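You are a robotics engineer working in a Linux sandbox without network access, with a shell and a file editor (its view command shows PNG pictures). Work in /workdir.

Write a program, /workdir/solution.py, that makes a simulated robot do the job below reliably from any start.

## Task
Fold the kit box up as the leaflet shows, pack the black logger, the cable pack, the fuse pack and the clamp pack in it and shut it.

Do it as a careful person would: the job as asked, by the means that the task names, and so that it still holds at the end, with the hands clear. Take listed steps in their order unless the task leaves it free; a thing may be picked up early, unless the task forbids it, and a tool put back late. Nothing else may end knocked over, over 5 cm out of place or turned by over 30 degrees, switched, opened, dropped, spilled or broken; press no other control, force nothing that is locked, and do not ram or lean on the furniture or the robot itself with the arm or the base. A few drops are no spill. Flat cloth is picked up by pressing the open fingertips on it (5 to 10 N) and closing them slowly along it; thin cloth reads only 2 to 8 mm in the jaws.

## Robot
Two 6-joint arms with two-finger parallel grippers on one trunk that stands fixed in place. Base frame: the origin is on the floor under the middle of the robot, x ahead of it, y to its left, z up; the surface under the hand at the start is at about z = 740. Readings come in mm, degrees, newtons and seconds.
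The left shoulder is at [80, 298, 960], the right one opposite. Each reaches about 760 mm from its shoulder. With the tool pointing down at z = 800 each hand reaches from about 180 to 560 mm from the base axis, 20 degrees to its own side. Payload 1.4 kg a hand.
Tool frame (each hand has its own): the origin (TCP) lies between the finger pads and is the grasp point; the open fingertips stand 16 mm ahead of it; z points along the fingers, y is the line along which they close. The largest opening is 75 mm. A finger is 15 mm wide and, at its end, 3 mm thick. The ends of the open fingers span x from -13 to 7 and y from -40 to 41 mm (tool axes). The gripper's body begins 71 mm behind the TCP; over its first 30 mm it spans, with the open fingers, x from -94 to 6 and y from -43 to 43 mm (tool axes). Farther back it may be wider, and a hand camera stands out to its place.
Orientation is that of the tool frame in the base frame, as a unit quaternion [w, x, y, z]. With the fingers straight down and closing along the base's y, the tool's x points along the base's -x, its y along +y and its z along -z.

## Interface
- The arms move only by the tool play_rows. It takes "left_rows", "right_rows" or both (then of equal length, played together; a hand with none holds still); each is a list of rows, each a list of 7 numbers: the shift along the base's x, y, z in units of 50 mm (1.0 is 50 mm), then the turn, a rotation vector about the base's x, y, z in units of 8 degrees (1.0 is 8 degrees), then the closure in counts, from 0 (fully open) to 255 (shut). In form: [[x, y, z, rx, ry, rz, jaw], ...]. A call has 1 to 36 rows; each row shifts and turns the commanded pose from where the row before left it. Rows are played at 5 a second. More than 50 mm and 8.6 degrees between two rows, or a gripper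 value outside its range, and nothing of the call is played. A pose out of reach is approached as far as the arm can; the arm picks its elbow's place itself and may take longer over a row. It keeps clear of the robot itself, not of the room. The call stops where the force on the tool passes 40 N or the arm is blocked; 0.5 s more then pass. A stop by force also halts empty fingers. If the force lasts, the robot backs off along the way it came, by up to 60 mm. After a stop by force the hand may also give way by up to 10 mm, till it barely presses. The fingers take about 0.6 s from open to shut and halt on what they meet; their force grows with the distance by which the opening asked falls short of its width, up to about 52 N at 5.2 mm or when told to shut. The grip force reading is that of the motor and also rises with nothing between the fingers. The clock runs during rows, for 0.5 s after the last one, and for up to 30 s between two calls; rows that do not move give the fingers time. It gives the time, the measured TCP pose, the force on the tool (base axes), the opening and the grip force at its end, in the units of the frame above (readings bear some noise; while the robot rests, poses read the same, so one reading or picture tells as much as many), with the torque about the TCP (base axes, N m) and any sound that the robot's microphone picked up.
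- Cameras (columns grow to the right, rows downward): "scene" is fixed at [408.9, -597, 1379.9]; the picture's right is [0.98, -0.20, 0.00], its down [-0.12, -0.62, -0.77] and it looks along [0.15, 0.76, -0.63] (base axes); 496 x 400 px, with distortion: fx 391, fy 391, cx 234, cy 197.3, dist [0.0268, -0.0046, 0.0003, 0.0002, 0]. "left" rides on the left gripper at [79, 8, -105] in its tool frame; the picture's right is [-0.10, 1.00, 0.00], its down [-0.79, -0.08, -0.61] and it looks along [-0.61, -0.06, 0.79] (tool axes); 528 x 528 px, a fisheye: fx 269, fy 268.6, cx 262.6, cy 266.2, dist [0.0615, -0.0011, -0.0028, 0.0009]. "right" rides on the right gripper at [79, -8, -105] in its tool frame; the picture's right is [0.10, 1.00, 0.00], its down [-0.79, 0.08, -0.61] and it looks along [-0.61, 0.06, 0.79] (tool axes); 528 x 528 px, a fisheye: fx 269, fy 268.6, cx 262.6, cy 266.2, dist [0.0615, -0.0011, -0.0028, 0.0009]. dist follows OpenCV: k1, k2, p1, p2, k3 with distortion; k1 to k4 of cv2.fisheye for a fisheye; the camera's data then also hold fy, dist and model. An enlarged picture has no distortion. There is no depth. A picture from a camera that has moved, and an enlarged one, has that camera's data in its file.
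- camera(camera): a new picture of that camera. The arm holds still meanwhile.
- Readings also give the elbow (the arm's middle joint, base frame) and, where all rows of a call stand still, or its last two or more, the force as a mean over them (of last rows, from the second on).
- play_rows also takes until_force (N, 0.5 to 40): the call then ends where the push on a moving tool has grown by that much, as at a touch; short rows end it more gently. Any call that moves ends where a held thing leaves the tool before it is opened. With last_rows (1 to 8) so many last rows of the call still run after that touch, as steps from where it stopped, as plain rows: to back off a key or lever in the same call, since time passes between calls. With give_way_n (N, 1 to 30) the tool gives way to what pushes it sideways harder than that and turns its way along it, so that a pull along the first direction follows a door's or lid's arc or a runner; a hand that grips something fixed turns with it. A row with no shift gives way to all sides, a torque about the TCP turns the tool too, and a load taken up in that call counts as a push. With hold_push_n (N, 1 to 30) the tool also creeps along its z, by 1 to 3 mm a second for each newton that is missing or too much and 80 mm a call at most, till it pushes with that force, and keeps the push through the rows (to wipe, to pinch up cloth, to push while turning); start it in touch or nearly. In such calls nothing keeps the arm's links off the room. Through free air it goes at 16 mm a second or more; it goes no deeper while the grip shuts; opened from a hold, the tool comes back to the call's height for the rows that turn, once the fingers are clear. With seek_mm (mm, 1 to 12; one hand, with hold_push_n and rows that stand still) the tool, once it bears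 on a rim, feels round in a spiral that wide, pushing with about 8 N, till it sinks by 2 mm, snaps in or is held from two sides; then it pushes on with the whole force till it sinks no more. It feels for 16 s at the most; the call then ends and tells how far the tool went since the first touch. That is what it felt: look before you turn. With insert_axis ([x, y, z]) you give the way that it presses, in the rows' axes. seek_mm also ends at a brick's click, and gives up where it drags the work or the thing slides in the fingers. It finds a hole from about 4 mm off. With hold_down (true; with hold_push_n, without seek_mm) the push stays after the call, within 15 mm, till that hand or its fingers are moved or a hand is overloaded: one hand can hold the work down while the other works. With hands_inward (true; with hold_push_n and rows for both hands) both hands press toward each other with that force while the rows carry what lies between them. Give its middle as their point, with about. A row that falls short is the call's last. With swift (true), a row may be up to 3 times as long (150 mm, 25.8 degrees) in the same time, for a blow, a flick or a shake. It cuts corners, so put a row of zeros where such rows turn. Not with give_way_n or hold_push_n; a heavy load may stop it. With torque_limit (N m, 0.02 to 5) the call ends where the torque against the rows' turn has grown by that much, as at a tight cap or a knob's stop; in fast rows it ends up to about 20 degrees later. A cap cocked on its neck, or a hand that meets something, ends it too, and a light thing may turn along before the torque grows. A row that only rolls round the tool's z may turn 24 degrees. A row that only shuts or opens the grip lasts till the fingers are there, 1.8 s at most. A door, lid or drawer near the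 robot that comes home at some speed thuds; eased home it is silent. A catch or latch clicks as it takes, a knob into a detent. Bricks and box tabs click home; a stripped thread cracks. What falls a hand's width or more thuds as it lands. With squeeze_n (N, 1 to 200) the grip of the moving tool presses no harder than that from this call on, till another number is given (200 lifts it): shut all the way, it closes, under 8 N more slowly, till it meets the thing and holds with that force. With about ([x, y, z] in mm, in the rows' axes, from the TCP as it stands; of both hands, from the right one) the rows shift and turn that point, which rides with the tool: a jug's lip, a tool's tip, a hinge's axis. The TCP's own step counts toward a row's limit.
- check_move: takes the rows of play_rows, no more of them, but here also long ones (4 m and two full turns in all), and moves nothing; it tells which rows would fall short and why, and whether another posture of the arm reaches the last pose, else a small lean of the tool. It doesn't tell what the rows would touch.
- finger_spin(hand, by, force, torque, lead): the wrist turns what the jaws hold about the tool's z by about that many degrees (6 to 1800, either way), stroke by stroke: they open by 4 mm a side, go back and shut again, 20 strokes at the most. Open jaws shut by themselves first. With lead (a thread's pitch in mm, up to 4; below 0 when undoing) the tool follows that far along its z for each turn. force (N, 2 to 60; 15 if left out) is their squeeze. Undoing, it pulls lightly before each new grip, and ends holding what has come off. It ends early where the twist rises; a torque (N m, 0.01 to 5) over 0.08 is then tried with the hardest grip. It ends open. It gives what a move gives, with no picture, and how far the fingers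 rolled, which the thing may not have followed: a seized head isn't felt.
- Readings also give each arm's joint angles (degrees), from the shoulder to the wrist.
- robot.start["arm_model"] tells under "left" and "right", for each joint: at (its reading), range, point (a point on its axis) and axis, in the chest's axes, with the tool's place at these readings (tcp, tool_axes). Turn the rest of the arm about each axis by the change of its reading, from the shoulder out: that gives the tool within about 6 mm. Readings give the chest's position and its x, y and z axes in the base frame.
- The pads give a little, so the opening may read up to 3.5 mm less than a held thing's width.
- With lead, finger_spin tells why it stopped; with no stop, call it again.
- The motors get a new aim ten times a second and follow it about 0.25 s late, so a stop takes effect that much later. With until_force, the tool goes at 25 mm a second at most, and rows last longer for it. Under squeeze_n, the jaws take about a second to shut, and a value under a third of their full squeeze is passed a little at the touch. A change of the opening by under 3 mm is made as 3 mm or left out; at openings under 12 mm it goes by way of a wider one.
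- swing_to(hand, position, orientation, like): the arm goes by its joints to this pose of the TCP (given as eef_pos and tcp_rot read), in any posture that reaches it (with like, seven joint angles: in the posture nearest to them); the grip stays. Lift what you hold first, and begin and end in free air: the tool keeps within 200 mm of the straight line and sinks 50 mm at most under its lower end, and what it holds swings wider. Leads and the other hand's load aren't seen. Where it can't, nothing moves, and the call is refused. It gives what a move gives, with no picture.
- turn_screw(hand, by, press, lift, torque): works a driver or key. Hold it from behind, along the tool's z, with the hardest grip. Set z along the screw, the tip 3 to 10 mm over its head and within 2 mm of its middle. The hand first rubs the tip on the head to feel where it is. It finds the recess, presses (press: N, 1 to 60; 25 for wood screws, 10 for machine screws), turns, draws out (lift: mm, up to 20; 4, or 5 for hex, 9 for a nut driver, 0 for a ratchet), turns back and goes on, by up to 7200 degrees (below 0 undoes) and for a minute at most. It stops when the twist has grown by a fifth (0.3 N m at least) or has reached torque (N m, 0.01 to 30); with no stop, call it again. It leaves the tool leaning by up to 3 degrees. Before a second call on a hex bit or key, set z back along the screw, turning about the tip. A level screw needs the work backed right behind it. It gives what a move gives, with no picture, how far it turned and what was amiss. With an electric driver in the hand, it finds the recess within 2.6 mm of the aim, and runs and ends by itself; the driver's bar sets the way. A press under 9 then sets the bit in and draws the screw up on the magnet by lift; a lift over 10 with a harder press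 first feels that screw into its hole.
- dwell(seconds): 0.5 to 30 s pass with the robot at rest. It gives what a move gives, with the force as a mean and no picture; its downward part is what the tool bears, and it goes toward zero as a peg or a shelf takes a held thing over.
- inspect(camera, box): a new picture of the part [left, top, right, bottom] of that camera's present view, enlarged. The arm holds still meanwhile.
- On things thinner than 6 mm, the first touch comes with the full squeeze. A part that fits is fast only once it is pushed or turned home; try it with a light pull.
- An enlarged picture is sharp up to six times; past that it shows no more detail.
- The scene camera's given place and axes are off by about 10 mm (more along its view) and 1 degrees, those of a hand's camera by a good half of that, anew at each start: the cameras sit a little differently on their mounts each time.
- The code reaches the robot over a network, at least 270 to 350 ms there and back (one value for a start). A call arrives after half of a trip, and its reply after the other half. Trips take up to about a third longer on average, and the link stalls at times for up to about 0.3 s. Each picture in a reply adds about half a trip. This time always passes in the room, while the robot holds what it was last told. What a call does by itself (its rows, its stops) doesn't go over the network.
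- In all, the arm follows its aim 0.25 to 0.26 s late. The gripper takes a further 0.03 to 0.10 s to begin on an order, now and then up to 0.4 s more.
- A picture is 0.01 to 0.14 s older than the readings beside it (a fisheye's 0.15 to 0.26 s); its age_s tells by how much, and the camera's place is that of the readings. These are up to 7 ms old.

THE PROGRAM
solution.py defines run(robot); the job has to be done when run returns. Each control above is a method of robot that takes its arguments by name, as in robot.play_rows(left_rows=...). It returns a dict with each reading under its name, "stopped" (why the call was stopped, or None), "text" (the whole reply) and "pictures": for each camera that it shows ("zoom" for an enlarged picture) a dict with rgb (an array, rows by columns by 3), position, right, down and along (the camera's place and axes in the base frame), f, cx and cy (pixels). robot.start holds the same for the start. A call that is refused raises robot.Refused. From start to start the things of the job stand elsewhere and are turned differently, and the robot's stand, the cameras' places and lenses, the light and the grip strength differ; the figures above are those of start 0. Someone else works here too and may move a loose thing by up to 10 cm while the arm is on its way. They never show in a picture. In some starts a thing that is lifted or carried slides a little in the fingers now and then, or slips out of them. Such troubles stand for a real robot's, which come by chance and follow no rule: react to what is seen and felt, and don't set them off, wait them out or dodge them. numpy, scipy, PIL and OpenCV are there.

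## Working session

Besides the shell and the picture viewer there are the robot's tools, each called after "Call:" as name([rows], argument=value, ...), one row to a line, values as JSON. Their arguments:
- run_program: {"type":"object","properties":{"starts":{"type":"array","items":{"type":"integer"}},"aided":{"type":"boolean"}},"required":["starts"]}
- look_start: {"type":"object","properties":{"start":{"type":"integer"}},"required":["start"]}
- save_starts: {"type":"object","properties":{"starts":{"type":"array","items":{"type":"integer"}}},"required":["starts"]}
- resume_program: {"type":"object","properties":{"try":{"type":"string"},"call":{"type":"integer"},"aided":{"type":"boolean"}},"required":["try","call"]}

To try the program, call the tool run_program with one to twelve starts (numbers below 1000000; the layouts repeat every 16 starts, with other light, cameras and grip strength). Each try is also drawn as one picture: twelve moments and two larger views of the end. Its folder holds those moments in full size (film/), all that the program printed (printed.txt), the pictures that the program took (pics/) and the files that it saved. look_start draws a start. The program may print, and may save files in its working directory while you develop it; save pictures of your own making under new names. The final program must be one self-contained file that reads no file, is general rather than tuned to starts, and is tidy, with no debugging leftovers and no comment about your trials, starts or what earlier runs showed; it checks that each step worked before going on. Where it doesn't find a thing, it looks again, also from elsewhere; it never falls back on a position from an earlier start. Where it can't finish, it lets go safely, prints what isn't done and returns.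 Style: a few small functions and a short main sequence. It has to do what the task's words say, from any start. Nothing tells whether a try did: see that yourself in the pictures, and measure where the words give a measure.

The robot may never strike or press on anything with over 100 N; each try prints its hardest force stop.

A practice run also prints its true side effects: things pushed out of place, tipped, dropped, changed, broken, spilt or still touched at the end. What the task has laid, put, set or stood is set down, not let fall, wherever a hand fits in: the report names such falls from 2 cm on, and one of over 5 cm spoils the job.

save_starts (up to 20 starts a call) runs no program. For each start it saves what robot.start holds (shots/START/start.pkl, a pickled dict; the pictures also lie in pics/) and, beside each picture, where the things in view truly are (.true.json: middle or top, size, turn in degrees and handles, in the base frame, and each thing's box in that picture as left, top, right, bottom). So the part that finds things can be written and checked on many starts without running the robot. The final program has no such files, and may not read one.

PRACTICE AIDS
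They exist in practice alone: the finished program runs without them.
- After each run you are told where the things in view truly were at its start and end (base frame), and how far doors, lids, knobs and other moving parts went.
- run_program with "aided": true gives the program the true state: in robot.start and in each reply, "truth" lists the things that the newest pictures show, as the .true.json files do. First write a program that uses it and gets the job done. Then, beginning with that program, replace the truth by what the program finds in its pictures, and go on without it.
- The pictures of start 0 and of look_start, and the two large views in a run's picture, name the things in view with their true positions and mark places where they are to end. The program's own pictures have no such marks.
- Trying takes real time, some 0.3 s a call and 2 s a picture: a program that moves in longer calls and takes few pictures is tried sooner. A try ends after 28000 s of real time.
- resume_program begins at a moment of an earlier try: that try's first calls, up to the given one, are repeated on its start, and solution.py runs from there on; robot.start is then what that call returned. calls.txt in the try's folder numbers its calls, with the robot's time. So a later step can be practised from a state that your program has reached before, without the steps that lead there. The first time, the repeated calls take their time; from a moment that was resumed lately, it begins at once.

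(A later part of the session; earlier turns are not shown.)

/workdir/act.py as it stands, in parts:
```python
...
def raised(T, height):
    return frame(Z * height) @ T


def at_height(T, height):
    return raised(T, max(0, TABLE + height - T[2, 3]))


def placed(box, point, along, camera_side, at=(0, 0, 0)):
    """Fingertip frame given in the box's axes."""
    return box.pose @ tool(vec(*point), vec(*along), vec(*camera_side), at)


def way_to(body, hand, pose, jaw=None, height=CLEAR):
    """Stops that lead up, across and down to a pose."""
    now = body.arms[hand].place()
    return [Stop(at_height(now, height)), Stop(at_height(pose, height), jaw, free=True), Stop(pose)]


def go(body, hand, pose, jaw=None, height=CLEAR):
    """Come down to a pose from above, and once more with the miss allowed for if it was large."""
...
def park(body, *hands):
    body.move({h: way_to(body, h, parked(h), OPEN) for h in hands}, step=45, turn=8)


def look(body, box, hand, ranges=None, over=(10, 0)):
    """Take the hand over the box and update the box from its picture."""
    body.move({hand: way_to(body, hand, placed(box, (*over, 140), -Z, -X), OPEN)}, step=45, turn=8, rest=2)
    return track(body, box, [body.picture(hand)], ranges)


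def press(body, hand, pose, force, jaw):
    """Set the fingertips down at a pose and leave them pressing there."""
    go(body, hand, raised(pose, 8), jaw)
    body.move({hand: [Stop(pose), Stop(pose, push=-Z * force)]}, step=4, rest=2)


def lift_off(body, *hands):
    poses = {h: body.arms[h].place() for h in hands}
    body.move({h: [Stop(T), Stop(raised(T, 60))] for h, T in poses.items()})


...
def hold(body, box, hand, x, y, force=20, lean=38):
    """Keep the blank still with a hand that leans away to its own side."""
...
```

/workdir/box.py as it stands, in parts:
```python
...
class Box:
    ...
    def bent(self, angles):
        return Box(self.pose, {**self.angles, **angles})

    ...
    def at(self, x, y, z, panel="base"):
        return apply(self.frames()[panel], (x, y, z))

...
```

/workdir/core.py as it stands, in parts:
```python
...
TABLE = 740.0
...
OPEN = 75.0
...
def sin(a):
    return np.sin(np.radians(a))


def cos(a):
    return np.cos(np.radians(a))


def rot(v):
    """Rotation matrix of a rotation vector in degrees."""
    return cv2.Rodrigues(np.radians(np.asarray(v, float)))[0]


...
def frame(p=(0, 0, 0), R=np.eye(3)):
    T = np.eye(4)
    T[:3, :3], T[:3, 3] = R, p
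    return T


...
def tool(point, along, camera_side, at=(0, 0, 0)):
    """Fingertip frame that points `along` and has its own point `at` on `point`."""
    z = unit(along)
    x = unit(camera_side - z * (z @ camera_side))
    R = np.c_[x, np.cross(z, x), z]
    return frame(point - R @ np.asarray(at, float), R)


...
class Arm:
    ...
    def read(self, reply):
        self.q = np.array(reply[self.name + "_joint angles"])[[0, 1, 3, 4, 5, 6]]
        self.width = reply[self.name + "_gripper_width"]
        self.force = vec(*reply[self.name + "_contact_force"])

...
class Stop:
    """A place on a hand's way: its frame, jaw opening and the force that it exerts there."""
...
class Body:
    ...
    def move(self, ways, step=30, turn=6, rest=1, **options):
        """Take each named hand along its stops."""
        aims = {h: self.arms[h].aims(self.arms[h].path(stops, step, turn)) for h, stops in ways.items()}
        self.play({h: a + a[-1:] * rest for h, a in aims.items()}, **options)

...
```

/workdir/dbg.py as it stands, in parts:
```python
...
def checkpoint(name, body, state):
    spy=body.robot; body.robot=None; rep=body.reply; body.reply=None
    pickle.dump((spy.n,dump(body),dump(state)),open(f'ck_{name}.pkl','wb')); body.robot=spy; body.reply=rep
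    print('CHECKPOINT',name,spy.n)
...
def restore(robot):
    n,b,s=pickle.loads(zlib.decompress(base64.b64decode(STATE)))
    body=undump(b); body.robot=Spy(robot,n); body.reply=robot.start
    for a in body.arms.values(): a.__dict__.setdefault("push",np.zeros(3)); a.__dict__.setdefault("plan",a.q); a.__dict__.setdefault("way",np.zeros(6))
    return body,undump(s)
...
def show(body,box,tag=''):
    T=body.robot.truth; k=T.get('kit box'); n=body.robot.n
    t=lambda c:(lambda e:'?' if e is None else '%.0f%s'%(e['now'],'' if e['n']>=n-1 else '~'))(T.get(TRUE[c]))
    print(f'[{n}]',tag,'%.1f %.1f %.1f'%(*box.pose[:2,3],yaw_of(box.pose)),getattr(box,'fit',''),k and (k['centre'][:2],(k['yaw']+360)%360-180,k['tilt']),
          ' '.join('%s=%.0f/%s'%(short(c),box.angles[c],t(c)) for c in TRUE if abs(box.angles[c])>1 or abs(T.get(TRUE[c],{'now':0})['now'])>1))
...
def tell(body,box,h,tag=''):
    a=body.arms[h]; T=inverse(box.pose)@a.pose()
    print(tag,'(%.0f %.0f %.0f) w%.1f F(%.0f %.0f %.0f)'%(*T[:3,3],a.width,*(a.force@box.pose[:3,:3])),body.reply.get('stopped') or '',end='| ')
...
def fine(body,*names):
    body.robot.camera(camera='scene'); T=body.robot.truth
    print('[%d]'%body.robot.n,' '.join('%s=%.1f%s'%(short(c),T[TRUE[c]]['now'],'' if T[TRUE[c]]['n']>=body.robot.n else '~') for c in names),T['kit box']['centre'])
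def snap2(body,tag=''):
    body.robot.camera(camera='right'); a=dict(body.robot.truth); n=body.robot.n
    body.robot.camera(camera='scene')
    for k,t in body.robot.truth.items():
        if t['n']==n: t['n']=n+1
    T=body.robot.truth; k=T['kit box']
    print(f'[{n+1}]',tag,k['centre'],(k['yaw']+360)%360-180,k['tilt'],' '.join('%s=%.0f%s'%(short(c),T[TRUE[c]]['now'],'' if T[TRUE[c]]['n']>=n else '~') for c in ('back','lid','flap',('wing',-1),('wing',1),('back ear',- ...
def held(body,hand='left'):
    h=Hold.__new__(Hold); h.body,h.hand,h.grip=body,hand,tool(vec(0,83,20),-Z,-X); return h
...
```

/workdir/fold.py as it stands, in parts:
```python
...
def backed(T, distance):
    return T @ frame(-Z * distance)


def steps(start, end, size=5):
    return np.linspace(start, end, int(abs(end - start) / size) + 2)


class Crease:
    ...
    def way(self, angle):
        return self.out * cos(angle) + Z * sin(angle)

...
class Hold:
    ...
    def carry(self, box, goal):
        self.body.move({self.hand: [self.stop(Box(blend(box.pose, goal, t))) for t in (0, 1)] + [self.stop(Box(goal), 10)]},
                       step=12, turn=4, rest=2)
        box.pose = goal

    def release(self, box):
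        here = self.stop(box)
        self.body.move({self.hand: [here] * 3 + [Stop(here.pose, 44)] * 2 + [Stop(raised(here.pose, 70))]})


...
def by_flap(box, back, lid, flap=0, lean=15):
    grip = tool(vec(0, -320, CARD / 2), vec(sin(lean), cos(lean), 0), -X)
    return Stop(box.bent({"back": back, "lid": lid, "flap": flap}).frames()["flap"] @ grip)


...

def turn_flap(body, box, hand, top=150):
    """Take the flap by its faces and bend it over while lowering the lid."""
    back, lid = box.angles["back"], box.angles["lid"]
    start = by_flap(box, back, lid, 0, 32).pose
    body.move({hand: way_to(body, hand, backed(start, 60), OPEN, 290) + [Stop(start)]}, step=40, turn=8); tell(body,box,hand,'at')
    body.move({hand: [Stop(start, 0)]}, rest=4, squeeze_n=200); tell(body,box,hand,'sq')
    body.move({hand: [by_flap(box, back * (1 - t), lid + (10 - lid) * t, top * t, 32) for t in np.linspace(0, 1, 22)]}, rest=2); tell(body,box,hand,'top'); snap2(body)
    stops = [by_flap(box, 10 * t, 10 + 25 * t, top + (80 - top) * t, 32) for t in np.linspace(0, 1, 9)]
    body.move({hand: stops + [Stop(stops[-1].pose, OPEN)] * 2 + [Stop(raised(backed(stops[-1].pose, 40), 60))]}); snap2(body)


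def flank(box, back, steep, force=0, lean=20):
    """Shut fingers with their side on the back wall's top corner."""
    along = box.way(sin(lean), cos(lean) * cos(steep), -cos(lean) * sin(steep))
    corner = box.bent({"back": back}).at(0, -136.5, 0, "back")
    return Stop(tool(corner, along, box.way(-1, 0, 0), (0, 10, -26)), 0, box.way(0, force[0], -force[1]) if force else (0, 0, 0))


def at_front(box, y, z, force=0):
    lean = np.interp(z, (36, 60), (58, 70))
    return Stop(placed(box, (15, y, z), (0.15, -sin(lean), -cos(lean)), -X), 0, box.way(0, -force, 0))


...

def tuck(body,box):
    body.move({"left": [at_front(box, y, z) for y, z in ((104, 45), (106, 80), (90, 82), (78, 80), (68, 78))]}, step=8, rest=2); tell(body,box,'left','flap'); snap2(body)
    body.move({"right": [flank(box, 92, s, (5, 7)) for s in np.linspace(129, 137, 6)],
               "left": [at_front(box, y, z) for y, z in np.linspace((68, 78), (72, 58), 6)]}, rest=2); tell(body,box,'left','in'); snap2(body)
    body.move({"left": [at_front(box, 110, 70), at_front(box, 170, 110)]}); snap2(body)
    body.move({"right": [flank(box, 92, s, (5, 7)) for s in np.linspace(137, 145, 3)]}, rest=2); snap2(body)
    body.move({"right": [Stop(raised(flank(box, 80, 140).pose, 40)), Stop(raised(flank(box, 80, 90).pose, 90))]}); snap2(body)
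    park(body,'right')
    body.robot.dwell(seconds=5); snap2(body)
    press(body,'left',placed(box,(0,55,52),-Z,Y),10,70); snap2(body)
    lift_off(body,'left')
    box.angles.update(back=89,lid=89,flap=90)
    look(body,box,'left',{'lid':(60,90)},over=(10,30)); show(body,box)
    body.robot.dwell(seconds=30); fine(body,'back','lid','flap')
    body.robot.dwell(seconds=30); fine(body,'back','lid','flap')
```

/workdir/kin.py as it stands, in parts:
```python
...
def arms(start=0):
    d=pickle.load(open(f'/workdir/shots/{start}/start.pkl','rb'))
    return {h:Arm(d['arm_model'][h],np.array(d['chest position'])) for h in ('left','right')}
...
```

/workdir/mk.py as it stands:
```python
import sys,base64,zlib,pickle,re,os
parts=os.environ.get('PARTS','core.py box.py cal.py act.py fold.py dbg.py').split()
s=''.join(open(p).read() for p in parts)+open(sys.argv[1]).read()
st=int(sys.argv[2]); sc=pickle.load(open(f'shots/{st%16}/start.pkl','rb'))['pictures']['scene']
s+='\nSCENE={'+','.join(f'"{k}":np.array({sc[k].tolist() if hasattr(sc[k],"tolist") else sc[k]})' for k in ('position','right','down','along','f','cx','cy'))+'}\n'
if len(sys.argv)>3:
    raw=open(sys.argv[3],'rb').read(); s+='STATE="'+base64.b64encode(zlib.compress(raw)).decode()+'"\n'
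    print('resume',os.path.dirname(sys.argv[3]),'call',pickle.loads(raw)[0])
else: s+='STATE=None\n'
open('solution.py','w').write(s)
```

Call:
resume_program(try="078_start13", call=339, aided=true)

```text
start 13: the program ran to its end; ended at 948 s after 36 calls; force stops 0; side effects: none; picture: runs/079_start13/film.png
truly, at the start (base frame, mm): kit box middle [443.0, 120.0, 741.0], turned -173.0 degrees; black logger middle [343.0, -296.0, 749.0], turned 59.0 degrees; kit box inside top [443.0, 119.0, 743.0], turned -173.0 degrees; cable pack middle [537.0, -328.0, 749.0], turned 2.0 degrees; fuse pack middle [352.0, 429.0, 748.0], turned 20.0 degrees; clamp pack middle [482.0, 400.0, 749.0], turned -171.0 degrees; kit box right front ear middle [315.0, 218.0, 741.0], turned to -0.0 degrees (shut 90.0, open 0.0); kit box right side middle [328.0, 107.0, 741.0], turned to 0.0 degrees (shut 90.0, open 0.0); kit box right back ear middle [341.0, -3.0, 741.0], turned to 0.0 degrees (shut 90.0, open 0.0); kit box right lid wing middle [364.0, -111.0, 741.0], turned to 0.0 degrees (shut 90.0, open 0.0); kit box front wall middle [430.0, 231.0, 741.0], turned to -0.0 degrees (shut 90.0, open 0.0); kit box wall top middle [427.0, 258.0, 741.0], turned to -0.0 degrees (shut 90.0, open 0.0); kit box inner wall middle [423.0, 286.0, 741.0], turned to -0.0 degrees (shut 90.0, open 0.0); kit box back wall middle [456.0, 10.0, 741.0], turned to -0.0 degrees (shut 90.0, open 0.0); kit box lid middle [468.0, -96.0, 741.0], turned to 0.0 degrees (shut 90.0, open 0.0); kit box lid flap middle [480.0, -196.0, 741.0], turned to 0.0 degrees (shut 90.0, open 0.0)
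truly, at the end (base frame, mm): kit box middle [394.0, 7.0, 741.0], turned -174.0 degrees; black logger middle [343.0, -296.0, 749.0], turned 59.0 degrees; kit box inside top [394.0, 5.0, 743.0], turned -174.0 degrees; cable pack middle [537.0, -328.0, 749.0], turned 2.0 degrees; fuse pack middle [352.0, 429.0, 748.0], turned 20.0 degrees; clamp pack middle [482.0, 400.0, 749.0], turned -171.0 degrees; kit box wall top middle [385.0, 90.0, 791.0], turned to 88.2 degrees (shut 90.0, open 0.0); kit box lid flap middle [405.0, -97.0, 944.0], turned to 83.0 degrees (shut 90.0, open 0.0); kit box inner wall middle [386.0, 86.0, 767.0], turned to 91.0 degrees (shut 90.0, open 0.0); kit box front wall middle [385.0, 93.0, 766.0], turned to 89.4 degrees (shut 90.0, open 0.0); kit box lid middle [407.0, -114.0, 860.0], turned to 39.8 degrees (shut 90.0, open 0.0); kit box left lid wing middle [493.0, -86.0, 864.0], turned to 85.5 degrees (shut 90.0, open 0.0); kit box left side middle [485.0, 17.0, 766.0], turned to 89.2 degrees (shut 90.0, open 0.0); kit box right lid wing middle [318.0, -105.0, 864.0], turned to 87.6 degrees (shut 90.0, open 0.0); kit box right front ear middle [323.0, 83.0, 766.0], turned to 89.6 degrees (shut 90.0, open 0.0); kit box right side middle [303.0, -3.0, 766.0], turned to 89.4 degrees (shut 90.0, open 0.0)
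truly, parts that move: kit box right front ear turns from 90 (shut) to 0 (open) degrees: -0 at the start, -0 to 90 on the way, 89.6 at the end; kit box right side turns from 90 (shut) to 0 (open) degrees: 0 at the start, 0 to 89.4 on the way, 89.4 at the end; kit box right back ear turns from 90 (shut) to 0 (open) degrees: 0 at the start, 0 to 90.9 on the way, 89.1 at the end; kit box right lid wing turns from 90 (shut) to 0 (open) degrees: 0 at the start, 0 to 87.7 on the way, 87.6 at the end; kit box front wall turns from 90 (shut) to 0 (open) degrees: -0 at the start, -0 to 90.5 on the way, 89.4 at the end; kit box wall top turns from 90 (shut) to 0 (open) degrees: -0 at the start, -0 to 89.4 on the way, 88.2 at the end; kit box inner wall turns from 90 (shut) to 0 (open) degrees: -0 at the start, -0 to 91.2 on the way, 91 at the end; kit box back wall turns from 90 (shut) to 0 (open) degrees: -0 at the start, -0 to 90.5 on the way, 48.2 at the end
[[  9  39 133 -30  38  39   0]
 [  3  37 137 -40  26  44   0]
 [ 10  39 136 -49  31  53   0]
 [  9  43 135 -50  31  51   0]]
OFF [ 2.   2.8 -1. ] at (16 97 36) w0.0 F(-3 1 2) | at (7 -116 5) w0.0 F(-3 -1 2) | up (5 -106 38) w0.0 F(-3 -7 7) |  (19 88 36) w0.0 F(-1 3 2) | [345]  [394.0, -4.0, 741.0] 5.0 0 back=90 lid=69 flap=83 w-=88~ w+=87 be-=91 be+=90
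CHECKPOINT rolled 345
flap (19 72 80) w0.0 F(-2 3 2) | [348]  [394.0, -3.0, 741.0] 5.0 0 back=90 lid=69 flap=104 w-=88~ w+=87 be-=91 be+=90
in (18 75 59) w0.0 F(-3 2 2) | [351]  [394.0, -3.0, 741.0] 5.0 0 back=90 lid=77 flap=107 w-=88~ w+=88 be-=91 be+=90
[354]  [394.0, -2.0, 741.0] 4.0 0 back=90 lid=77 flap=97 w-=88 w+=88 be-=91 be+=90
[357]  [396.0, 4.0, 741.0] 5.0 0 back=90 lid=85 flap=94 w-=88 w+=88 be-=91 be+=90
[360]  [394.0, 7.0, 741.0] 6.0 0 back=56 lid=46 flap=83 w-=88 w+=86 be-=89 be+=87
[364]  [394.0, 7.0, 741.0] 6.0 0 back=56~ lid=41 flap=83 w-=88 w+=86~ be-=89 be+=87~
[368]  [394.0, 7.0, 741.0] 6.0 0 back=48 lid=41~ flap=83~ w-=88 w+=86~ be-=89 be+=87
[371]  387.6 0.9 9.2 (85, 193) ([394.0, 7.0], 6.0, 0) front=85/89 top=84/88 inner=90/91 back=89/48~ lid=89/40 flap=90/83 s-=89/89 fe-=90/90 be-=86/89~ w-=89/88 s+=89/89 fe+=90/? be+=92/87~ w+=87/86
[373] back=48.2~ lid=39.8 flap=83.0 [394.0, 7.0, 741.0]
[375] back=48.2~ lid=39.8 flap=83.0 [394.0, 7.0, 741.0]
```

```bash
cd /workdir && python3 - <<'E'
s=open('fold.py').read()
a=s.index("def tuck")
s=s[:a]+'''def tuck(body,box):
    body.move({"left": [at_front(box, y, z) for y, z in ((104, 45), (106, 80), (90, 82), (78, 80), (68, 78))]}, step=8, rest=2); tell(body,box,'left','flap')
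    body.move({"right": [flank(box, 92, s, (5, 7)) for s in np.linspace(129, 137, 6)],
               "left": [at_front(box, y, z) for y, z in np.linspace((68, 78), (72, 58), 6)]}, rest=2); tell(body,box,'left','in'); snap2(body)
    body.move({"left": [at_front(box, y, z) for y, z in ((92, 64), (92, 108), (62, 104), (60, 56))]}, step=12); tell(body,box,'left','on'); snap2(body)
    for f in (5,10,18):
        body.move({"left": [Stop(at_front(box, 60, 53).pose, push=-Z*f)]},rest=2); tell(body,box,'left','pr'); fine(body,'back','lid','flap')
    body.move({"right": [flank(box, 92, s) for s in steps(137, 100)]+[Stop(raised(flank(box, 70, 90).pose, 60))]}); fine(body,'back','lid','flap')
    park(body,'right'); fine(body,'back','lid','flap')
    checkpoint('pressed',body,box)
    body.move({"left": [at_front(box, 60, 53)]*3}); fine(body,'back','lid','flap')
    for z in (56,60,66,75,90):
        body.move({"left": [at_front(box, 60, z)]}); tell(body,box,'left'); fine(body,'back','lid','flap')
    body.robot.dwell(seconds=30); fine(body,'back','lid','flap')
'''
open('fold.py','w').write(s)
E
cat > e48.py <<'E'
def run(robot):
    body,box=restore(robot); L,R=body.arms['left'],body.arms['right']
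    tuck(body,box)
E
python3 mk.py e48.py 13 runs/079_start13/ck_rolled.pkl
```

```text
resume runs/079_start13 call 345
```

Call:
resume_program(try="079_start13", call=345, aided=true)

```text
start 13: the program crashed; ended at 854 s after 7 calls; force stops 0; side effects: kit box lid is still touched; picture: runs/080_start13/film.png
truly, at the start (base frame, mm): kit box middle [443.0, 120.0, 741.0], turned -173.0 degrees; black logger middle [343.0, -296.0, 749.0], turned 59.0 degrees; kit box inside top [443.0, 119.0, 743.0], turned -173.0 degrees; cable pack middle [537.0, -328.0, 749.0], turned 2.0 degrees; fuse pack middle [352.0, 429.0, 748.0], turned 20.0 degrees; clamp pack middle [482.0, 400.0, 749.0], turned -171.0 degrees; kit box right front ear middle [315.0, 218.0, 741.0], turned to -0.0 degrees (shut 90.0, open 0.0); kit box right side middle [328.0, 107.0, 741.0], turned to 0.0 degrees (shut 90.0, open 0.0); kit box right back ear middle [341.0, -3.0, 741.0], turned to 0.0 degrees (shut 90.0, open 0.0); kit box right lid wing middle [364.0, -111.0, 741.0], turned to 0.0 degrees (shut 90.0, open 0.0); kit box front wall middle [430.0, 231.0, 741.0], turned to -0.0 degrees (shut 90.0, open 0.0); kit box wall top middle [427.0, 258.0, 741.0], turned to -0.0 degrees (shut 90.0, open 0.0); kit box inner wall middle [423.0, 286.0, 741.0], turned to -0.0 degrees (shut 90.0, open 0.0); kit box back wall middle [456.0, 10.0, 741.0], turned to -0.0 degrees (shut 90.0, open 0.0); kit box lid middle [468.0, -96.0, 741.0], turned to 0.0 degrees (shut 90.0, open 0.0); kit box lid flap middle [480.0, -196.0, 741.0], turned to 0.0 degrees (shut 90.0, open 0.0)
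truly, at the end (base frame, mm): kit box middle [394.0, -2.0, 741.0], turned -175.0 degrees; black logger middle [343.0, -296.0, 749.0], turned 59.0 degrees; kit box inside top [395.0, -4.0, 743.0], turned -175.0 degrees; cable pack middle [537.0, -328.0, 749.0], turned 2.0 degrees; fuse pack middle [352.0, 429.0, 748.0], turned 20.0 degrees; clamp pack middle [482.0, 400.0, 749.0], turned -171.0 degrees; kit box back wall middle [401.0, -89.0, 766.0], turned to 90.5 degrees (shut 90.0, open 0.0); kit box lid flap middle [388.0, 72.0, 805.0], turned to 96.5 degrees (shut 90.0, open 0.0); kit box wall top middle [388.0, 81.0, 791.0], turned to 88.2 degrees (shut 90.0, open 0.0); kit box left back ear middle [465.0, -80.0, 766.0], turned to 90.0 degrees (shut 90.0, open 0.0); kit box right back ear middle [337.0, -90.0, 766.0], turned to 90.8 degrees (shut 90.0, open 0.0); kit box front wall middle [388.0, 84.0, 766.0], turned to 89.4 degrees (shut 90.0, open 0.0); kit box inner wall middle [388.0, 77.0, 767.0], turned to 91.0 degrees (shut 90.0, open 0.0); kit box lid middle [395.0, -9.0, 808.0], turned to 77.3 degrees (shut 90.0, open 0.0); kit box right front ear middle [326.0, 76.0, 766.0], turned to 89.6 degrees (shut 90.0, open 0.0); kit box left lid wing middle [482.0, 5.0, 790.0], turned to 87.5 degrees (shut 90.0, open 0.0)
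truly, parts that move: kit box right front ear turns from 90 (shut) to 0 (open) degrees: -0 at the start, -0 to 90 on the way, 89.6 at the end; kit box right side turns from 90 (shut) to 0 (open) degrees: 0 at the start, 0 to 89.4 on the way, 89.4 at the end; kit box right back ear turns from 90 (shut) to 0 (open) degrees: 0 at the start, 0 to 90.9 on the way, 90.8 at the end; kit box right lid wing turns from 90 (shut) to 0 (open) degrees: 0 at the start, 0 to 87.6 on the way, 87.6 at the end; kit box front wall turns from 90 (shut) to 0 (open) degrees: -0 at the start, -0 to 90.5 on the way, 89.4 at the end; kit box wall top turns from 90 (shut) to 0 (open) degrees: -0 at the start, -0 to 88.4 on the way, 88.2 at the end; kit box inner wall turns from 90 (shut) to 0 (open) degrees: -0 at the start, -0 to 91 on the way, 91 at the end; kit box back wall turns from 90 (shut) to 0 (open) degrees: -0 at the start, -0 to 90.5 on the way, 90.5 at the end
flap (19 72 80) w0.0 F(-1 2 3) | in (19 74 60) w0.0 F(-2 2 2) | [349]  [394.0, -3.0, 741.0] 5.0 0 back=90 lid=77 flap=108 w+=88 be-=91 be+=90
TEXT 350 ['left hand out of reach, approached as far as the arm can: row 6 (row 6: the arm would meet the other arm; short by 6.0 mm and 0.0 '] []
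Traceback (most recent call last):
  File "solution.py", line 1192, in run
    tuck(body,box)
    ~~~~^^^^^^^^^^
  File "solution.py", line 1070, in tuck
    body.move({"left": [at_front(box, y, z) for y, z in ((92, 64), (92, 108), (62, 104), (60, 56))]}, step=12); tell(body,box,'left','on'); snap2(body)
    ~~~~~~~~~^^^^^^^^^^^^^^^^^^^^^^^^^^^^^^^^^^^^^^^^^^^^^^^^^^^^^^^^^^^^^^^^^^^^^^^^^^^^^^^^^^^^^^^^^^^^^^^^^
  File "solution.py", line 274, in move
    self.play({h: a + a[-1:] * rest for h, a in aims.items()}, **options)
    ~~~~~~~~~^^^^^^^^^^^^^^^^^^^^^^^^^^^^^^^^^^^^^^^^^^^^^^^^^^^^^^^^^^^^
  File "solution.py", line 269, in play
    raise Trouble(why)
<run_path>.Trouble: a pose was out of reach
```

```bash
cd /workdir && python3 - <<'E'
s=open('fold.py').read()
a=s.index("def tuck")
s=s[:a]+'''def tuck(body,box):
    body.move({"left": [at_front(box, y, z) for y, z in ((104, 45), (106, 80), (90, 82), (78, 80), (68, 78))]}, step=8, rest=2); tell(body,box,'left','flap')
    body.move({"right": [flank(box, 92, s, (5, 7)) for s in np.linspace(129, 137, 6)],
               "left": [at_front(box, y, z) for y, z in np.linspace((68, 78), (72, 58), 6)]}, rest=2); tell(body,box,'left','in'); snap2(body)
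    checkpoint('tucked',body,box)
    body.move({"right": [flank(box, 92, s, (2, 2)) for s in steps(137,95)]}); snap2(body)
    body.move({"left": [at_front(box, y, z) for y, z in ((84, 58), (100, 60))]}, step=5); tell(body,box,'left','off'); snap2(body)
    body.move({"left": [at_front(box, y, z) for y, z in ((100, 118), (62, 118), (60, 56))]}, step=12); tell(body,box,'left','on'); snap2(body)
    for f in (5,10,18):
        body.move({"left": [Stop(at_front(box, 60, 53).pose, push=-Z*f)]},rest=2); tell(body,box,'left','pr'); fine(body,'back','lid','flap')
    body.move({"right": [Stop(raised(flank(box, 70, 90).pose, 10))]}); fine(body,'back','lid','flap')
    park(body,'right'); fine(body,'back','lid','flap')
    checkpoint('pressed',body,box)
    body.move({"left": [at_front(box, 60, 53)]*3}); fine(body,'back','lid','flap')
    for z in (56,60,66,75,90):
        body.move({"left": [at_front(box, 60, z)]}); tell(body,box,'left'); fine(body,'back','lid','flap')
    body.robot.dwell(seconds=30); fine(body,'back','lid','flap')
'''
open('fold.py','w').write(s)
E
python3 mk.py e48.py 13 runs/079_start13/ck_rolled.pkl
```

```text
resume runs/079_start13 call 345
```

Call:
resume_program(try="079_start13", call=345, aided=true)

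```text
start 13: the program ran to its end; ended at 914 s after 37 calls; force stops 0; side effects: none; picture: runs/081_start13/film.png
truly, at the start (base frame, mm): kit box middle [443.0, 120.0, 741.0], turned -173.0 degrees; black logger middle [343.0, -296.0, 749.0], turned 59.0 degrees; kit box inside top [443.0, 119.0, 743.0], turned -173.0 degrees; cable pack middle [537.0, -328.0, 749.0], turned 2.0 degrees; fuse pack middle [352.0, 429.0, 748.0], turned 20.0 degrees; clamp pack middle [482.0, 400.0, 749.0], turned -171.0 degrees; kit box right front ear middle [315.0, 218.0, 741.0], turned to -0.0 degrees (shut 90.0, open 0.0); kit box right side middle [328.0, 107.0, 741.0], turned to 0.0 degrees (shut 90.0, open 0.0); kit box right back ear middle [341.0, -3.0, 741.0], turned to 0.0 degrees (shut 90.0, open 0.0); kit box right lid wing middle [364.0, -111.0, 741.0], turned to 0.0 degrees (shut 90.0, open 0.0); kit box front wall middle [430.0, 231.0, 741.0], turned to -0.0 degrees (shut 90.0, open 0.0); kit box wall top middle [427.0, 258.0, 741.0], turned to -0.0 degrees (shut 90.0, open 0.0); kit box inner wall middle [423.0, 286.0, 741.0], turned to -0.0 degrees (shut 90.0, open 0.0); kit box back wall middle [456.0, 10.0, 741.0], turned to -0.0 degrees (shut 90.0, open 0.0); kit box lid middle [468.0, -96.0, 741.0], turned to 0.0 degrees (shut 90.0, open 0.0); kit box lid flap middle [480.0, -196.0, 741.0], turned to 0.0 degrees (shut 90.0, open 0.0)
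truly, at the end (base frame, mm): kit box middle [396.0, 19.0, 741.0], turned -178.0 degrees; black logger middle [343.0, -296.0, 749.0], turned 59.0 degrees; cable pack middle [537.0, -328.0, 749.0], turned 2.0 degrees; fuse pack middle [352.0, 429.0, 748.0], turned 20.0 degrees; clamp pack middle [482.0, 400.0, 749.0], turned -171.0 degrees; kit box wall top middle [392.0, 103.0, 791.0], turned to 88.9 degrees (shut 90.0, open 0.0); kit box inner wall middle [392.0, 99.0, 767.0], turned to 90.2 degrees (shut 90.0, open 0.0); kit box front wall middle [392.0, 106.0, 766.0], turned to 89.4 degrees (shut 90.0, open 0.0); kit box right side middle [304.0, 16.0, 766.0], turned to 89.3 degrees (shut 90.0, open 0.0); kit box left side middle [487.0, 23.0, 766.0], turned to 89.2 degrees (shut 90.0, open 0.0); kit box right back ear middle [335.0, -67.0, 766.0], turned to 89.1 degrees (shut 90.0, open 0.0); kit box left back ear middle [463.0, -63.0, 766.0], turned to 87.2 degrees (shut 90.0, open 0.0); kit box back wall middle [400.0, -83.0, 760.0], turned to 49.5 degrees (shut 90.0, open 0.0); kit box lid middle [400.0, -100.0, 860.0], turned to 39.8 degrees (shut 90.0, open 0.0); kit box right lid wing middle [312.0, -85.0, 864.0], turned to 87.6 degrees (shut 90.0, open 0.0); kit box left lid wing middle [488.0, -77.0, 864.0], turned to 85.5 degrees (shut 90.0, open 0.0)
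truly, parts that move: kit box right front ear turns from 90 (shut) to 0 (open) degrees: -0 at the start, -0 to -0 on the way, -0 at the end; kit box right side turns from 90 (shut) to 0 (open) degrees: 0 at the start, 0 to 89.4 on the way, 89.3 at the end; kit box right back ear turns from 90 (shut) to 0 (open) degrees: 0 at the start, 0 to 90.8 on the way, 89.1 at the end; kit box right lid wing turns from 90 (shut) to 0 (open) degrees: 0 at the start, 0 to 87.6 on the way, 87.6 at the end; kit box front wall turns from 90 (shut) to 0 (open) degrees: -0 at the start, -0 to 90.5 on the way, 89.4 at the end; kit box wall top turns from 90 (shut) to 0 (open) degrees: -0 at the start, -0 to 88.9 on the way, 88.9 at the end; kit box inner wall turns from 90 (shut) to 0 (open) degrees: -0 at the start, -0 to 91 on the way, 90.2 at the end; kit box back wall turns from 90 (shut) to 0 (open) degrees: -0 at the start, -0 to 90.5 on the way, 49.5 at the end
flap (18 72 79) w0.0 F(-2 2 3) | in (18 75 59) w0.0 F(-2 2 2) | [349]  [394.0, -3.0, 741.0] 5.0 0 back=90 lid=77 flap=107 w-=88 w+=88 be-=91 be+=90
CHECKPOINT tucked 349
[352]  [396.0, 18.0, 741.0] 2.0 0 back=66 lid=55 flap=83 w-=88 w+=86 be-=89 be+=88
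off (14 102 59) w0.0 F(2 -2 -3) | [355]  [396.0, 19.0, 741.0] 2.0 0 back=66 lid=55 flap=83 w-=88 w+=86 be-=89 be+=88
on (15 62 58) w0.0 F(-2 1 2) | [358]  [396.0, 19.0, 741.0] 2.0 0 back=66 lid=55 flap=83 w-=88 w+=86 be-=89 be+=88
pr (16 64 49) w0.0 F(-0 1 -1) | [360] back=66.1 lid=54.5 flap=82.7 [396.0, 19.0, 741.0]
pr (18 65 47) w0.0 F(2 1 10) | [362] back=66.1 lid=54.4 flap=82.7 [396.0, 19.0, 741.0]
pr (17 65 46) w0.0 F(2 -0 15) | [364] back=66.1 lid=54.3 flap=82.7 [396.0, 19.0, 741.0]
[366] back=56.3 lid=45.8 flap=82.7 [396.0, 19.0, 741.0]
[368] back=49.6 lid=39.9 flap=82.7 [396.0, 19.0, 741.0]
CHECKPOINT pressed 368
[370] back=49.5 lid=39.8 flap=82.7 [396.0, 19.0, 741.0]
 (15 62 55) w0.0 F(1 1 2) | [372] back=49.5 lid=39.8 flap=82.7 [396.0, 19.0, 741.0]
 (16 62 60) w0.0 F(-0 -0 2) | [374] back=49.5 lid=39.8 flap=82.7 [396.0, 19.0, 741.0]
 (13 61 67) w0.0 F(2 -2 -3) | [376] back=49.5 lid=39.8 flap=82.7 [396.0, 19.0, 741.0]
 (16 59 79) w0.0 F(-1 0 -2) | [378] back=49.5 lid=39.8 flap=82.7 [396.0, 19.0, 741.0]
 (16 60 93) w0.0 F(2 -1 -3) | [380] back=49.5 lid=39.8 flap=82.7 [396.0, 19.0, 741.0]
[382] back=49.5 lid=39.8 flap=82.7 [396.0, 19.0, 741.0]
```

```bash
cd /workdir && python3 - <<'E'
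s=open('fold.py').read()
a=s.index("def tuck")
s=s[:a]+'''def tuck(body,box):
    body.move({"right": [flank(box, 92, s, (5, 7), l) for s,l in np.linspace((129,20), (123,38), 6)]}); snap2(body)
    body.move({"left": [at_front(box, y, z) for y, z in ((104, 45), (106, 80), (90, 82), (78, 80), (68, 78))]}, step=8, rest=2); tell(body,box,'left','flap')
    body.move({"right": [flank(box, 92, s, (5, 7), 38) for s in np.linspace(123, 132, 6)],
               "left": [at_front(box, y, z) for y, z in np.linspace((68, 78), (72, 58), 6)]}, rest=2); tell(body,box,'left','in'); snap2(body)
    checkpoint('tucked',body,box)
    body.move({"left": [at_front(box, y, z) for y, z in ((84, 58), (100, 60))], "right": [flank(box, 92, s, (3, 7), 38) for s in (132,135,138)]}, step=5); tell(body,box,'left','off'); snap2(body)
    body.move({"left": [at_front(box, y, z) for y, z in ((100, 100), (62, 100), (60, 56))]}, step=12); tell(body,box,'left','on'); snap2(body)
    for f in (5,10,18):
        body.move({"left": [Stop(at_front(box, 60, 53).pose, push=-Z*f)]},rest=2); tell(body,box,'left','pr'); fine(body,'back','lid','flap')
    body.move({"right": [flank(box, 92, 130,0,38),Stop(raised(flank(box, 70, 110,0,38).pose, 30))]}); fine(body,'back','lid','flap')
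    park(body,'right'); fine(body,'back','lid','flap')
    checkpoint('pressed',body,box)
    body.move({"left": [at_front(box, 60, 53)]*3}); fine(body,'back','lid','flap')
    for z in (56,60,66,75,90):
        body.move({"left": [at_front(box, 60, z)]}); tell(body,box,'left'); fine(body,'back','lid','flap')
    body.robot.dwell(seconds=30); fine(body,'back','lid','flap')
'''
s=s.replace("placed(box, (15, y, z)","placed(box, (25, y, z)")
open('fold.py','w').write(s)
E
python3 mk.py e48.py 13 runs/079_start13/ck_rolled.pkl
```

```text
resume runs/079_start13 call 345
```

Call:
resume_program(try="079_start13", call=345, aided=true)

```text
start 13: the program ran to its end; ended at 915 s after 37 calls; force stops 0; side effects: none; picture: runs/082_start13/film.png
truly, at the start (base frame, mm): kit box middle [443.0, 120.0, 741.0], turned -173.0 degrees; black logger middle [343.0, -296.0, 749.0], turned 59.0 degrees; kit box inside top [443.0, 119.0, 743.0], turned -173.0 degrees; cable pack middle [537.0, -328.0, 749.0], turned 2.0 degrees; fuse pack middle [352.0, 429.0, 748.0], turned 20.0 degrees; clamp pack middle [482.0, 400.0, 749.0], turned -171.0 degrees; kit box right front ear middle [315.0, 218.0, 741.0], turned to -0.0 degrees (shut 90.0, open 0.0); kit box right side middle [328.0, 107.0, 741.0], turned to 0.0 degrees (shut 90.0, open 0.0); kit box right back ear middle [341.0, -3.0, 741.0], turned to 0.0 degrees (shut 90.0, open 0.0); kit box right lid wing middle [364.0, -111.0, 741.0], turned to 0.0 degrees (shut 90.0, open 0.0); kit box front wall middle [430.0, 231.0, 741.0], turned to -0.0 degrees (shut 90.0, open 0.0); kit box wall top middle [427.0, 258.0, 741.0], turned to -0.0 degrees (shut 90.0, open 0.0); kit box inner wall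 middle [423.0, 286.0, 741.0], turned to -0.0 degrees (shut 90.0, open 0.0); kit box back wall middle [456.0, 10.0, 741.0], turned to -0.0 degrees (shut 90.0, open 0.0); kit box lid middle [468.0, -96.0, 741.0], turned to 0.0 degrees (shut 90.0, open 0.0); kit box lid flap middle [480.0, -196.0, 741.0], turned to 0.0 degrees (shut 90.0, open 0.0)
truly, at the end (base frame, mm): kit box middle [399.0, 9.0, 741.0], turned -174.0 degrees; black logger middle [343.0, -296.0, 749.0], turned 59.0 degrees; cable pack middle [537.0, -328.0, 749.0], turned 2.0 degrees; fuse pack middle [352.0, 429.0, 748.0], turned 20.0 degrees; clamp pack middle [482.0, 400.0, 749.0], turned -171.0 degrees; kit box wall top middle [391.0, 92.0, 791.0], turned to 89.4 degrees (shut 90.0, open 0.0); kit box inner wall middle [391.0, 88.0, 766.0], turned to 89.8 degrees (shut 90.0, open 0.0); kit box front wall middle [390.0, 95.0, 766.0], turned to 89.4 degrees (shut 90.0, open 0.0); kit box left side middle [490.0, 18.0, 766.0], turned to 89.2 degrees (shut 90.0, open 0.0); kit box right side middle [308.0, 0.0, 766.0], turned to 89.3 degrees (shut 90.0, open 0.0); kit box left back ear middle [471.0, -69.0, 766.0], turned to 87.2 degrees (shut 90.0, open 0.0); kit box right back ear middle [343.0, -81.0, 766.0], turned to 89.0 degrees (shut 90.0, open 0.0); kit box back wall middle [409.0, -93.0, 760.0], turned to 49.5 degrees (shut 90.0, open 0.0); kit box lid middle [411.0, -110.0, 860.0], turned to 39.8 degrees (shut 90.0, open 0.0); kit box left lid wing middle [497.0, -83.0, 864.0], turned to 85.5 degrees (shut 90.0, open 0.0); kit box right lid wing middle [322.0, -100.0, 864.0], turned to 87.5 degrees (shut 90.0, open 0.0)
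truly, parts that move: kit box right front ear turns from 90 (shut) to 0 (open) degrees: -0 at the start, -0 to -0 on the way, -0 at the end; kit box right side turns from 90 (shut) to 0 (open) degrees: 0 at the start, 0 to 89.4 on the way, 89.3 at the end; kit box right back ear turns from 90 (shut) to 0 (open) degrees: 0 at the start, 0 to 90.8 on the way, 89 at the end; kit box right lid wing turns from 90 (shut) to 0 (open) degrees: 0 at the start, 0 to 87.6 on the way, 87.5 at the end; kit box front wall turns from 90 (shut) to 0 (open) degrees: -0 at the start, -0 to 90.5 on the way, 89.4 at the end; kit box wall top turns from 90 (shut) to 0 (open) degrees: -0 at the start, -0 to 89.4 on the way, 89.4 at the end; kit box inner wall turns from 90 (shut) to 0 (open) degrees: -0 at the start, -0 to 89.8 on the way, 89.8 at the end; kit box back wall turns from 90 (shut) to 0 (open) degrees: -0 at the start, -0 to 90.5 on the way, 49.5 at the end
[348]  [394.0, -4.0, 741.0] 4.0 0 back=90 lid=66 flap=82 w-=88 w+=87 be-=91 be+=90
flap (24 72 75) w0.0 F(-3 3 2) | in (25 76 53) w0.0 F(-3 1 2) | [352]  [395.0, 3.0, 741.0] 5.0 0 back=90 lid=73 flap=105 w-=88 w+=87 be-=91 be+=90
CHECKPOINT tucked 352
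off (27 106 54) w0.0 F(2 -2 -5) | [355]  [396.0, 11.0, 741.0] 7.0 0 back=86 lid=80 flap=70 w-=88 w+=88 be-=89 be+=89
on (25 67 51) w0.0 F(-3 4 3) | [358]  [399.0, 9.0, 741.0] 6.0 0 back=86 lid=79 flap=120 w-=88 w+=88 be-=89 be+=89
pr (26 66 50) w0.0 F(-2 3 1) | [360] back=86.1 lid=79.5 flap=121.4 [399.0, 9.0, 741.0]
pr (27 66 49) w0.0 F(1 1 10) | [362] back=86.1 lid=79.5 flap=121.4 [399.0, 9.0, 741.0]
pr (24 68 46) w0.0 F(3 -0 15) | [364] back=86.1 lid=79.6 flap=121.4 [399.0, 9.0, 741.0]
[366] back=63.8 lid=52.7 flap=82.9~ [399.0, 9.0, 741.0]
[368] back=49.8 lid=40.0 flap=82.8 [399.0, 9.0, 741.0]
CHECKPOINT pressed 368
[370] back=49.5 lid=39.8 flap=82.8 [399.0, 9.0, 741.0]
 (27 63 55) w0.0 F(1 1 2) | [372] back=49.5 lid=39.8 flap=82.8 [399.0, 9.0, 741.0]
 (23 62 58) w0.0 F(-0 1 2) | [374] back=49.5 lid=39.8 flap=82.8 [399.0, 9.0, 741.0]
 (24 61 68) w0.0 F(1 -1 -3) | [376] back=49.5 lid=39.8 flap=82.8 [399.0, 9.0, 741.0]
 (27 61 77) w0.0 F(-1 -1 -3) | [378] back=49.5 lid=39.8 flap=82.8 [399.0, 9.0, 741.0]
 (25 61 92) w0.0 F(2 -1 -3) | [380] back=49.5 lid=39.8 flap=82.8 [399.0, 9.0, 741.0]
[382] back=49.5 lid=39.8 flap=82.8 [399.0, 9.0, 741.0]
```

```bash
cd /workdir && python3 - <<'E'
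s=open('fold.py').read()
a=s.index("def turn_flap")
s=s[:a]+'''def turn_flap(body, box, hand, top=124):
    """Take the flap by its faces and bend it over while lowering the lid."""
    back, lid = box.angles["back"], box.angles["lid"]
    start = by_flap(box, back, lid, 0, 32).pose
    body.move({hand: way_to(body, hand, backed(start, 60), OPEN, 290) + [Stop(start)]}, step=40, turn=8); tell(body,box,hand,'at')
    body.move({hand: [Stop(start, 0)]}, rest=4, squeeze_n=200); tell(body,box,hand,'sq')
    body.move({hand: [by_flap(box, *a, 32) for a in np.linspace((back, lid, 0), (18, 14, top), 20)]}, rest=2); tell(body,box,hand,'top'); snap2(body)
    stops = [by_flap(box, *a, 32) for a in np.linspace((18, 14, top), (22, 28, 66), 8)]
    body.move({hand: stops + [Stop(stops[-1].pose, OPEN)] * 2 + [Stop(raised(backed(stops[-1].pose, 40), 60))]}); snap2(body)


def flank(box, back, steep, forward=0, down=0):
    """Shut fingers with their side on the back wall's top corner."""
    lean = np.interp(steep, (40, 120), (15, 28))
    along = box.way(sin(lean), cos(lean) * cos(steep), -cos(lean) * sin(steep))
    corner = box.bent({"back": back}).at(0, -136.5, 0, "back")
    return Stop(tool(corner, along, box.way(-1, 0, 0), (0, 10, -26)), 0, box.way(0, forward, -down))


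def at_front(box, y, z, force=0):
    lean = np.interp(z, (36, 60), (58, 70))
    return Stop(placed(box, (20, y, z), (0.15, -sin(lean), -cos(lean)), -X), 0, box.way(0, -force, 0))


def lower_lid(body, box):
    back = box.angles["back"]
    go(body, "left", at_front(box, 96, 36).pose, 0); tell(body,box,'left','at')
    start = at_height(flank(box, back, 33).pose, 7)
    body.move({"right": way_to(body, "right", backed(start, 90), 0, 150) + [Stop(backed(start, d)) for d in (30, 10, 0)]}, step=40, turn=8)
    tell(body,box,'right','at')
    path = [flank(box, b, np.interp(b, (back, 90), (33, 80)), np.interp(b, (back, back + 25), (0, 5))) for b in steps(back + 4, 92, 6)]
    path += [flank(box, 92, s, 5, np.interp(s, (90, 130), (0, 7))) for s in steps(85, 128)]
    body.move({"right": path, "left": [at_front(box, 90, 36, 3)]}, rest=2); tell(body,box,'right','up'); tell(body,box,'left'); snap2(body)


def tuck(body, box):
    body.move({"right": [flank(box, 92, 128, f, 7) for f in (2, 0)], "left": [at_front(box, y, z) for y, z in ((91, 36), (92, 36), (114, 45), (116, 94))]}, step=12); snap2(body)
    path = ((100, 94, 0), (90, 93, 0), (82, 91, 1), (76, 87, 3), (72, 84, 5), (69, 81, 6))
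    body.move({"left": [at_front(box, *p) for p in path], "right": [flank(box, 92, 128, p[2], 7) for p in path]}, rest=2); tell(body,box,'left','flap'); snap2(body)
    body.move({"right": [flank(box, 92, s, 6, 7) for s in np.linspace(128, 136, 6)],
               "left": [at_front(box, y, z, 6) for y, z in np.linspace((69, 81), (71, 61), 6)]}, rest=2); tell(body,box,'left','in'); snap2(body)
    body.move({"right": [flank(box, 92, s, f, 7) for s, f in np.linspace((136, 6), (144, 2), 6)],
               "left": [at_front(box, y, 61, f) for y, f in np.linspace((71, 6), (80, 2), 6)]}, rest=2); tell(body,box,'left','in'); snap2(body)
    body.move({"left": [at_front(box, 110, 64), at_front(box, 170, 90)], "right": [flank(box, 92, 144, 0, 5)]}); snap2(body)
    body.move({"right": [flank(box, 92, 144), Stop(raised(flank(box, 92, 138).pose, 30)), Stop(raised(flank(box, 80, 90).pose, 90))]}); snap2(body)


def press_lid(body, box):
    park(body,'right')
    press(body,'left',placed(box,(0,55,52),-Z,Y),12,70); snap2(body)
    lift_off(body,'left')
'''
open('fold.py','w').write(s)
E
cat > e49.py <<'E'
def run(robot):
    body,box=restore(robot); L,R=body.arms['left'],body.arms['right']; hold=held(body)
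    turn_flap(body,box,'right')
    park(body,'right')
    hold.carry(box,frame((385,0,TABLE),rot(Z*10)))
    hold.release(box)
    box.angles.update(back=30,lid=30,flap=68)
    look(body,box,'left',{'back':(10,55),'lid':(10,60),'flap':(45,95)},over=(10,30)); show(body,box)
    checkpoint('open',body,box)
    lower_lid(body,box)
    checkpoint('rolled',body,box)
    tuck(body,box)
    checkpoint('tucked',body,box)
    if body.robot.truth['lid']['now']<70: return
    press_lid(body,box)
    box.angles.update(back=88,lid=90,flap=86)
    look(body,box,'left',{'lid':(60,92)},over=(10,30)); show(body,box)
    for i in range(2): body.robot.dwell(seconds=30); fine(body,'back','lid','flap')
E
python3 mk.py e49.py 13 runs/076_start13/ck_wings.pkl
```

```text
resume runs/076_start13 call 300
```

Call:
resume_program(try="076_start13", call=300, aided=true)

```text
start 13: the program ran to its end; ended at 817 s after 36 calls; force stops 0; side effects: none; picture: runs/083_start13/film.png
truly, at the start (base frame, mm): kit box middle [443.0, 120.0, 741.0], turned -173.0 degrees; black logger middle [343.0, -296.0, 749.0], turned 59.0 degrees; kit box inside top [443.0, 119.0, 743.0], turned -173.0 degrees; cable pack middle [537.0, -328.0, 749.0], turned 2.0 degrees; fuse pack middle [352.0, 429.0, 748.0], turned 20.0 degrees; clamp pack middle [482.0, 400.0, 749.0], turned -171.0 degrees; kit box right front ear middle [315.0, 218.0, 741.0], turned to -0.0 degrees (shut 90.0, open 0.0); kit box right side middle [328.0, 107.0, 741.0], turned to 0.0 degrees (shut 90.0, open 0.0); kit box right back ear middle [341.0, -3.0, 741.0], turned to 0.0 degrees (shut 90.0, open 0.0); kit box right lid wing middle [364.0, -111.0, 741.0], turned to 0.0 degrees (shut 90.0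, open 0.0); kit box front wall middle [430.0, 231.0, 741.0], turned to -0.0 degrees (shut 90.0, open 0.0); kit box wall top middle [427.0, 258.0, 741.0], turned to -0.0 degrees (shut 90.0, open 0.0); kit box inner wall middle [423.0, 286.0, 741.0], turned to -0.0 degrees (shut 90.0, open 0.0); kit box back wall middle [456.0, 10.0, 741.0], turned to -0.0 degrees (shut 90.0, open 0.0); kit box lid middle [468.0, -96.0, 741.0], turned to 0.0 degrees (shut 90.0, open 0.0); kit box lid flap middle [480.0, -196.0, 741.0], turned to 0.0 degrees (shut 90.0, open 0.0)
truly, at the end (base frame, mm): kit box middle [499.0, 108.0, 741.0], turned -171.0 degrees; black logger middle [343.0, -296.0, 749.0], turned 59.0 degrees; kit box inside top [499.0, 107.0, 743.0], turned -171.0 degrees; cable pack middle [537.0, -328.0, 749.0], turned 2.0 degrees; fuse pack middle [352.0, 429.0, 748.0], turned 20.0 degrees; clamp pack middle [482.0, 400.0, 749.0], turned -171.0 degrees; kit box right lid wing middle [441.0, -88.0, 821.0], turned to 87.6 degrees (shut 90.0, open 0.0); kit box right front ear middle [424.0, 181.0, 766.0], turned to 89.6 degrees (shut 90.0, open 0.0); kit box wall top middle [486.0, 191.0, 791.0], turned to 88.9 degrees (shut 90.0, open 0.0); kit box right side middle [408.0, 94.0, 766.0], turned to 89.1 degrees (shut 90.0, open 0.0); kit box front wall middle [485.0, 194.0, 766.0], turned to 89.4 degrees (shut 90.0, open 0.0); kit box inner wall middle [486.0, 187.0, 767.0], turned to 90.3 degrees (shut 90.0, open 0.0); kit box lid flap middle [538.0, -137.0, 880.0], turned to 64.3 degrees (shut 90.0, open 0.0); kit box lid middle [530.0, -84.0, 805.0], turned to 33.0 degrees (shut 90.0, open 0.0); kit box right back ear middle [448.0, 16.0, 766.0], turned to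 89.9 degrees (shut 90.0, open 0.0); kit box back wall middle [516.0, -1.0, 746.0], turned to 9.8 degrees (shut 90.0, open 0.0)
truly, parts that move: kit box right front ear turns from 90 (shut) to 0 (open) degrees: -0 at the start, -0 to 89.6 on the way, 89.6 at the end; kit box right side turns from 90 (shut) to 0 (open) degrees: 0 at the start, 0 to 89.6 on the way, 89.1 at the end; kit box right back ear turns from 90 (shut) to 0 (open) degrees: 0 at the start, 0 to 90.9 on the way, 89.9 at the end; kit box right lid wing turns from 90 (shut) to 0 (open) degrees: 0 at the start, 0 to 89.1 on the way, 87.6 at the end; kit box front wall turns from 90 (shut) to 0 (open) degrees: -0 at the start, -0 to 90 on the way, 89.4 at the end; kit box wall top turns from 90 (shut) to 0 (open) degrees: -0 at the start, -0 to 90.1 on the way, 88.9 at the end; kit box inner wall turns from 90 (shut) to 0 (open) degrees: -0 at the start, -0 to 90.6 on the way, 90.3 at the end; kit box back wall turns from 90 (shut) to 0 (open) degrees: -0 at the start, -0 to 30 on the way, 9.8 at the end
at (-1 -141 216) w75.0 F(1 0 1) | sq (-1 -137 218) w2.1 F(1 -1 -1) | top (-2 -253 107) w2.0 F(-1 -3 1) | [305]  [403.0, 84.0, 741.0] -2.0 0 lid=35 flap=119 w-=88 w+=86 be-=91~ be+=87~
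[308]  [403.0, 84.0, 742.0] -2.0 0 lid=34 flap=65 w-=88 w+=86~ be-=91 be+=87
[313]  384.8 1.3 9.2 (138, 176) ([388.0, -1.0], 9.0, 0) front=86/89 top=85/89 inner=90/90 back=17/15~ lid=32/34~ flap=63/65 s-=89/90 fe-=90/90 be-=86/91 w-=89/88 s+=89/89 fe+=90/90~ be+=91/87 w+=86/86~
CHECKPOINT open 313
at (20 97 34) w0.0 F(-2 1 2) | at (13 -119 23) w0.0 F(-2 -1 8) | up (5 -88 19) w0.0 F(-3 -3 1) |  (21 87 40) w0.0 F(-1 1 0) | [318]  [493.0, 86.0, 801.0] 14.0 31 back=14 lid=26 flap=65~ w-=88 w+=86~ be-=90 be+=87~
CHECKPOINT rolled 318
[321]  [493.0, 84.0, 802.0] 14.0 32 back=14 lid=29 flap=64 w-=88 w+=86~ be-=90 be+=87~
flap (17 69 77) w0.0 F(-1 4 1) | [324]  [496.0, 75.0, 804.0] 15.0 39 back=30 lid=31 flap=64~ w-=88 w+=86~ be-=90 be+=87~
TEXT 325 ['the right forearm leant on something, up to 4 N'] []
in (18 69 56) w0.0 F(-2 4 -0) | [327]  [499.0, 74.0, 793.0] 12.0 33 back=30 lid=33 flap=64 w-=88 w+=86~ be-=90 be+=87~
in (22 86 48) w0.0 F(1 1 -6) | [330]  [503.0, 86.0, 788.0] 13.0 30 back=25 lid=34 flap=64 w-=88 w+=86~ be-=90 be+=87~
[333]  [499.0, 108.0, 741.0] 9.0 0 back=10 lid=33 flap=64 w-=88 w+=86~ be-=90 be+=86
[336]  [499.0, 108.0, 741.0] 9.0 0 back=10 lid=33 flap=64 w-=88 w+=86~ be-=90 be+=86~
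CHECKPOINT tucked 336
```

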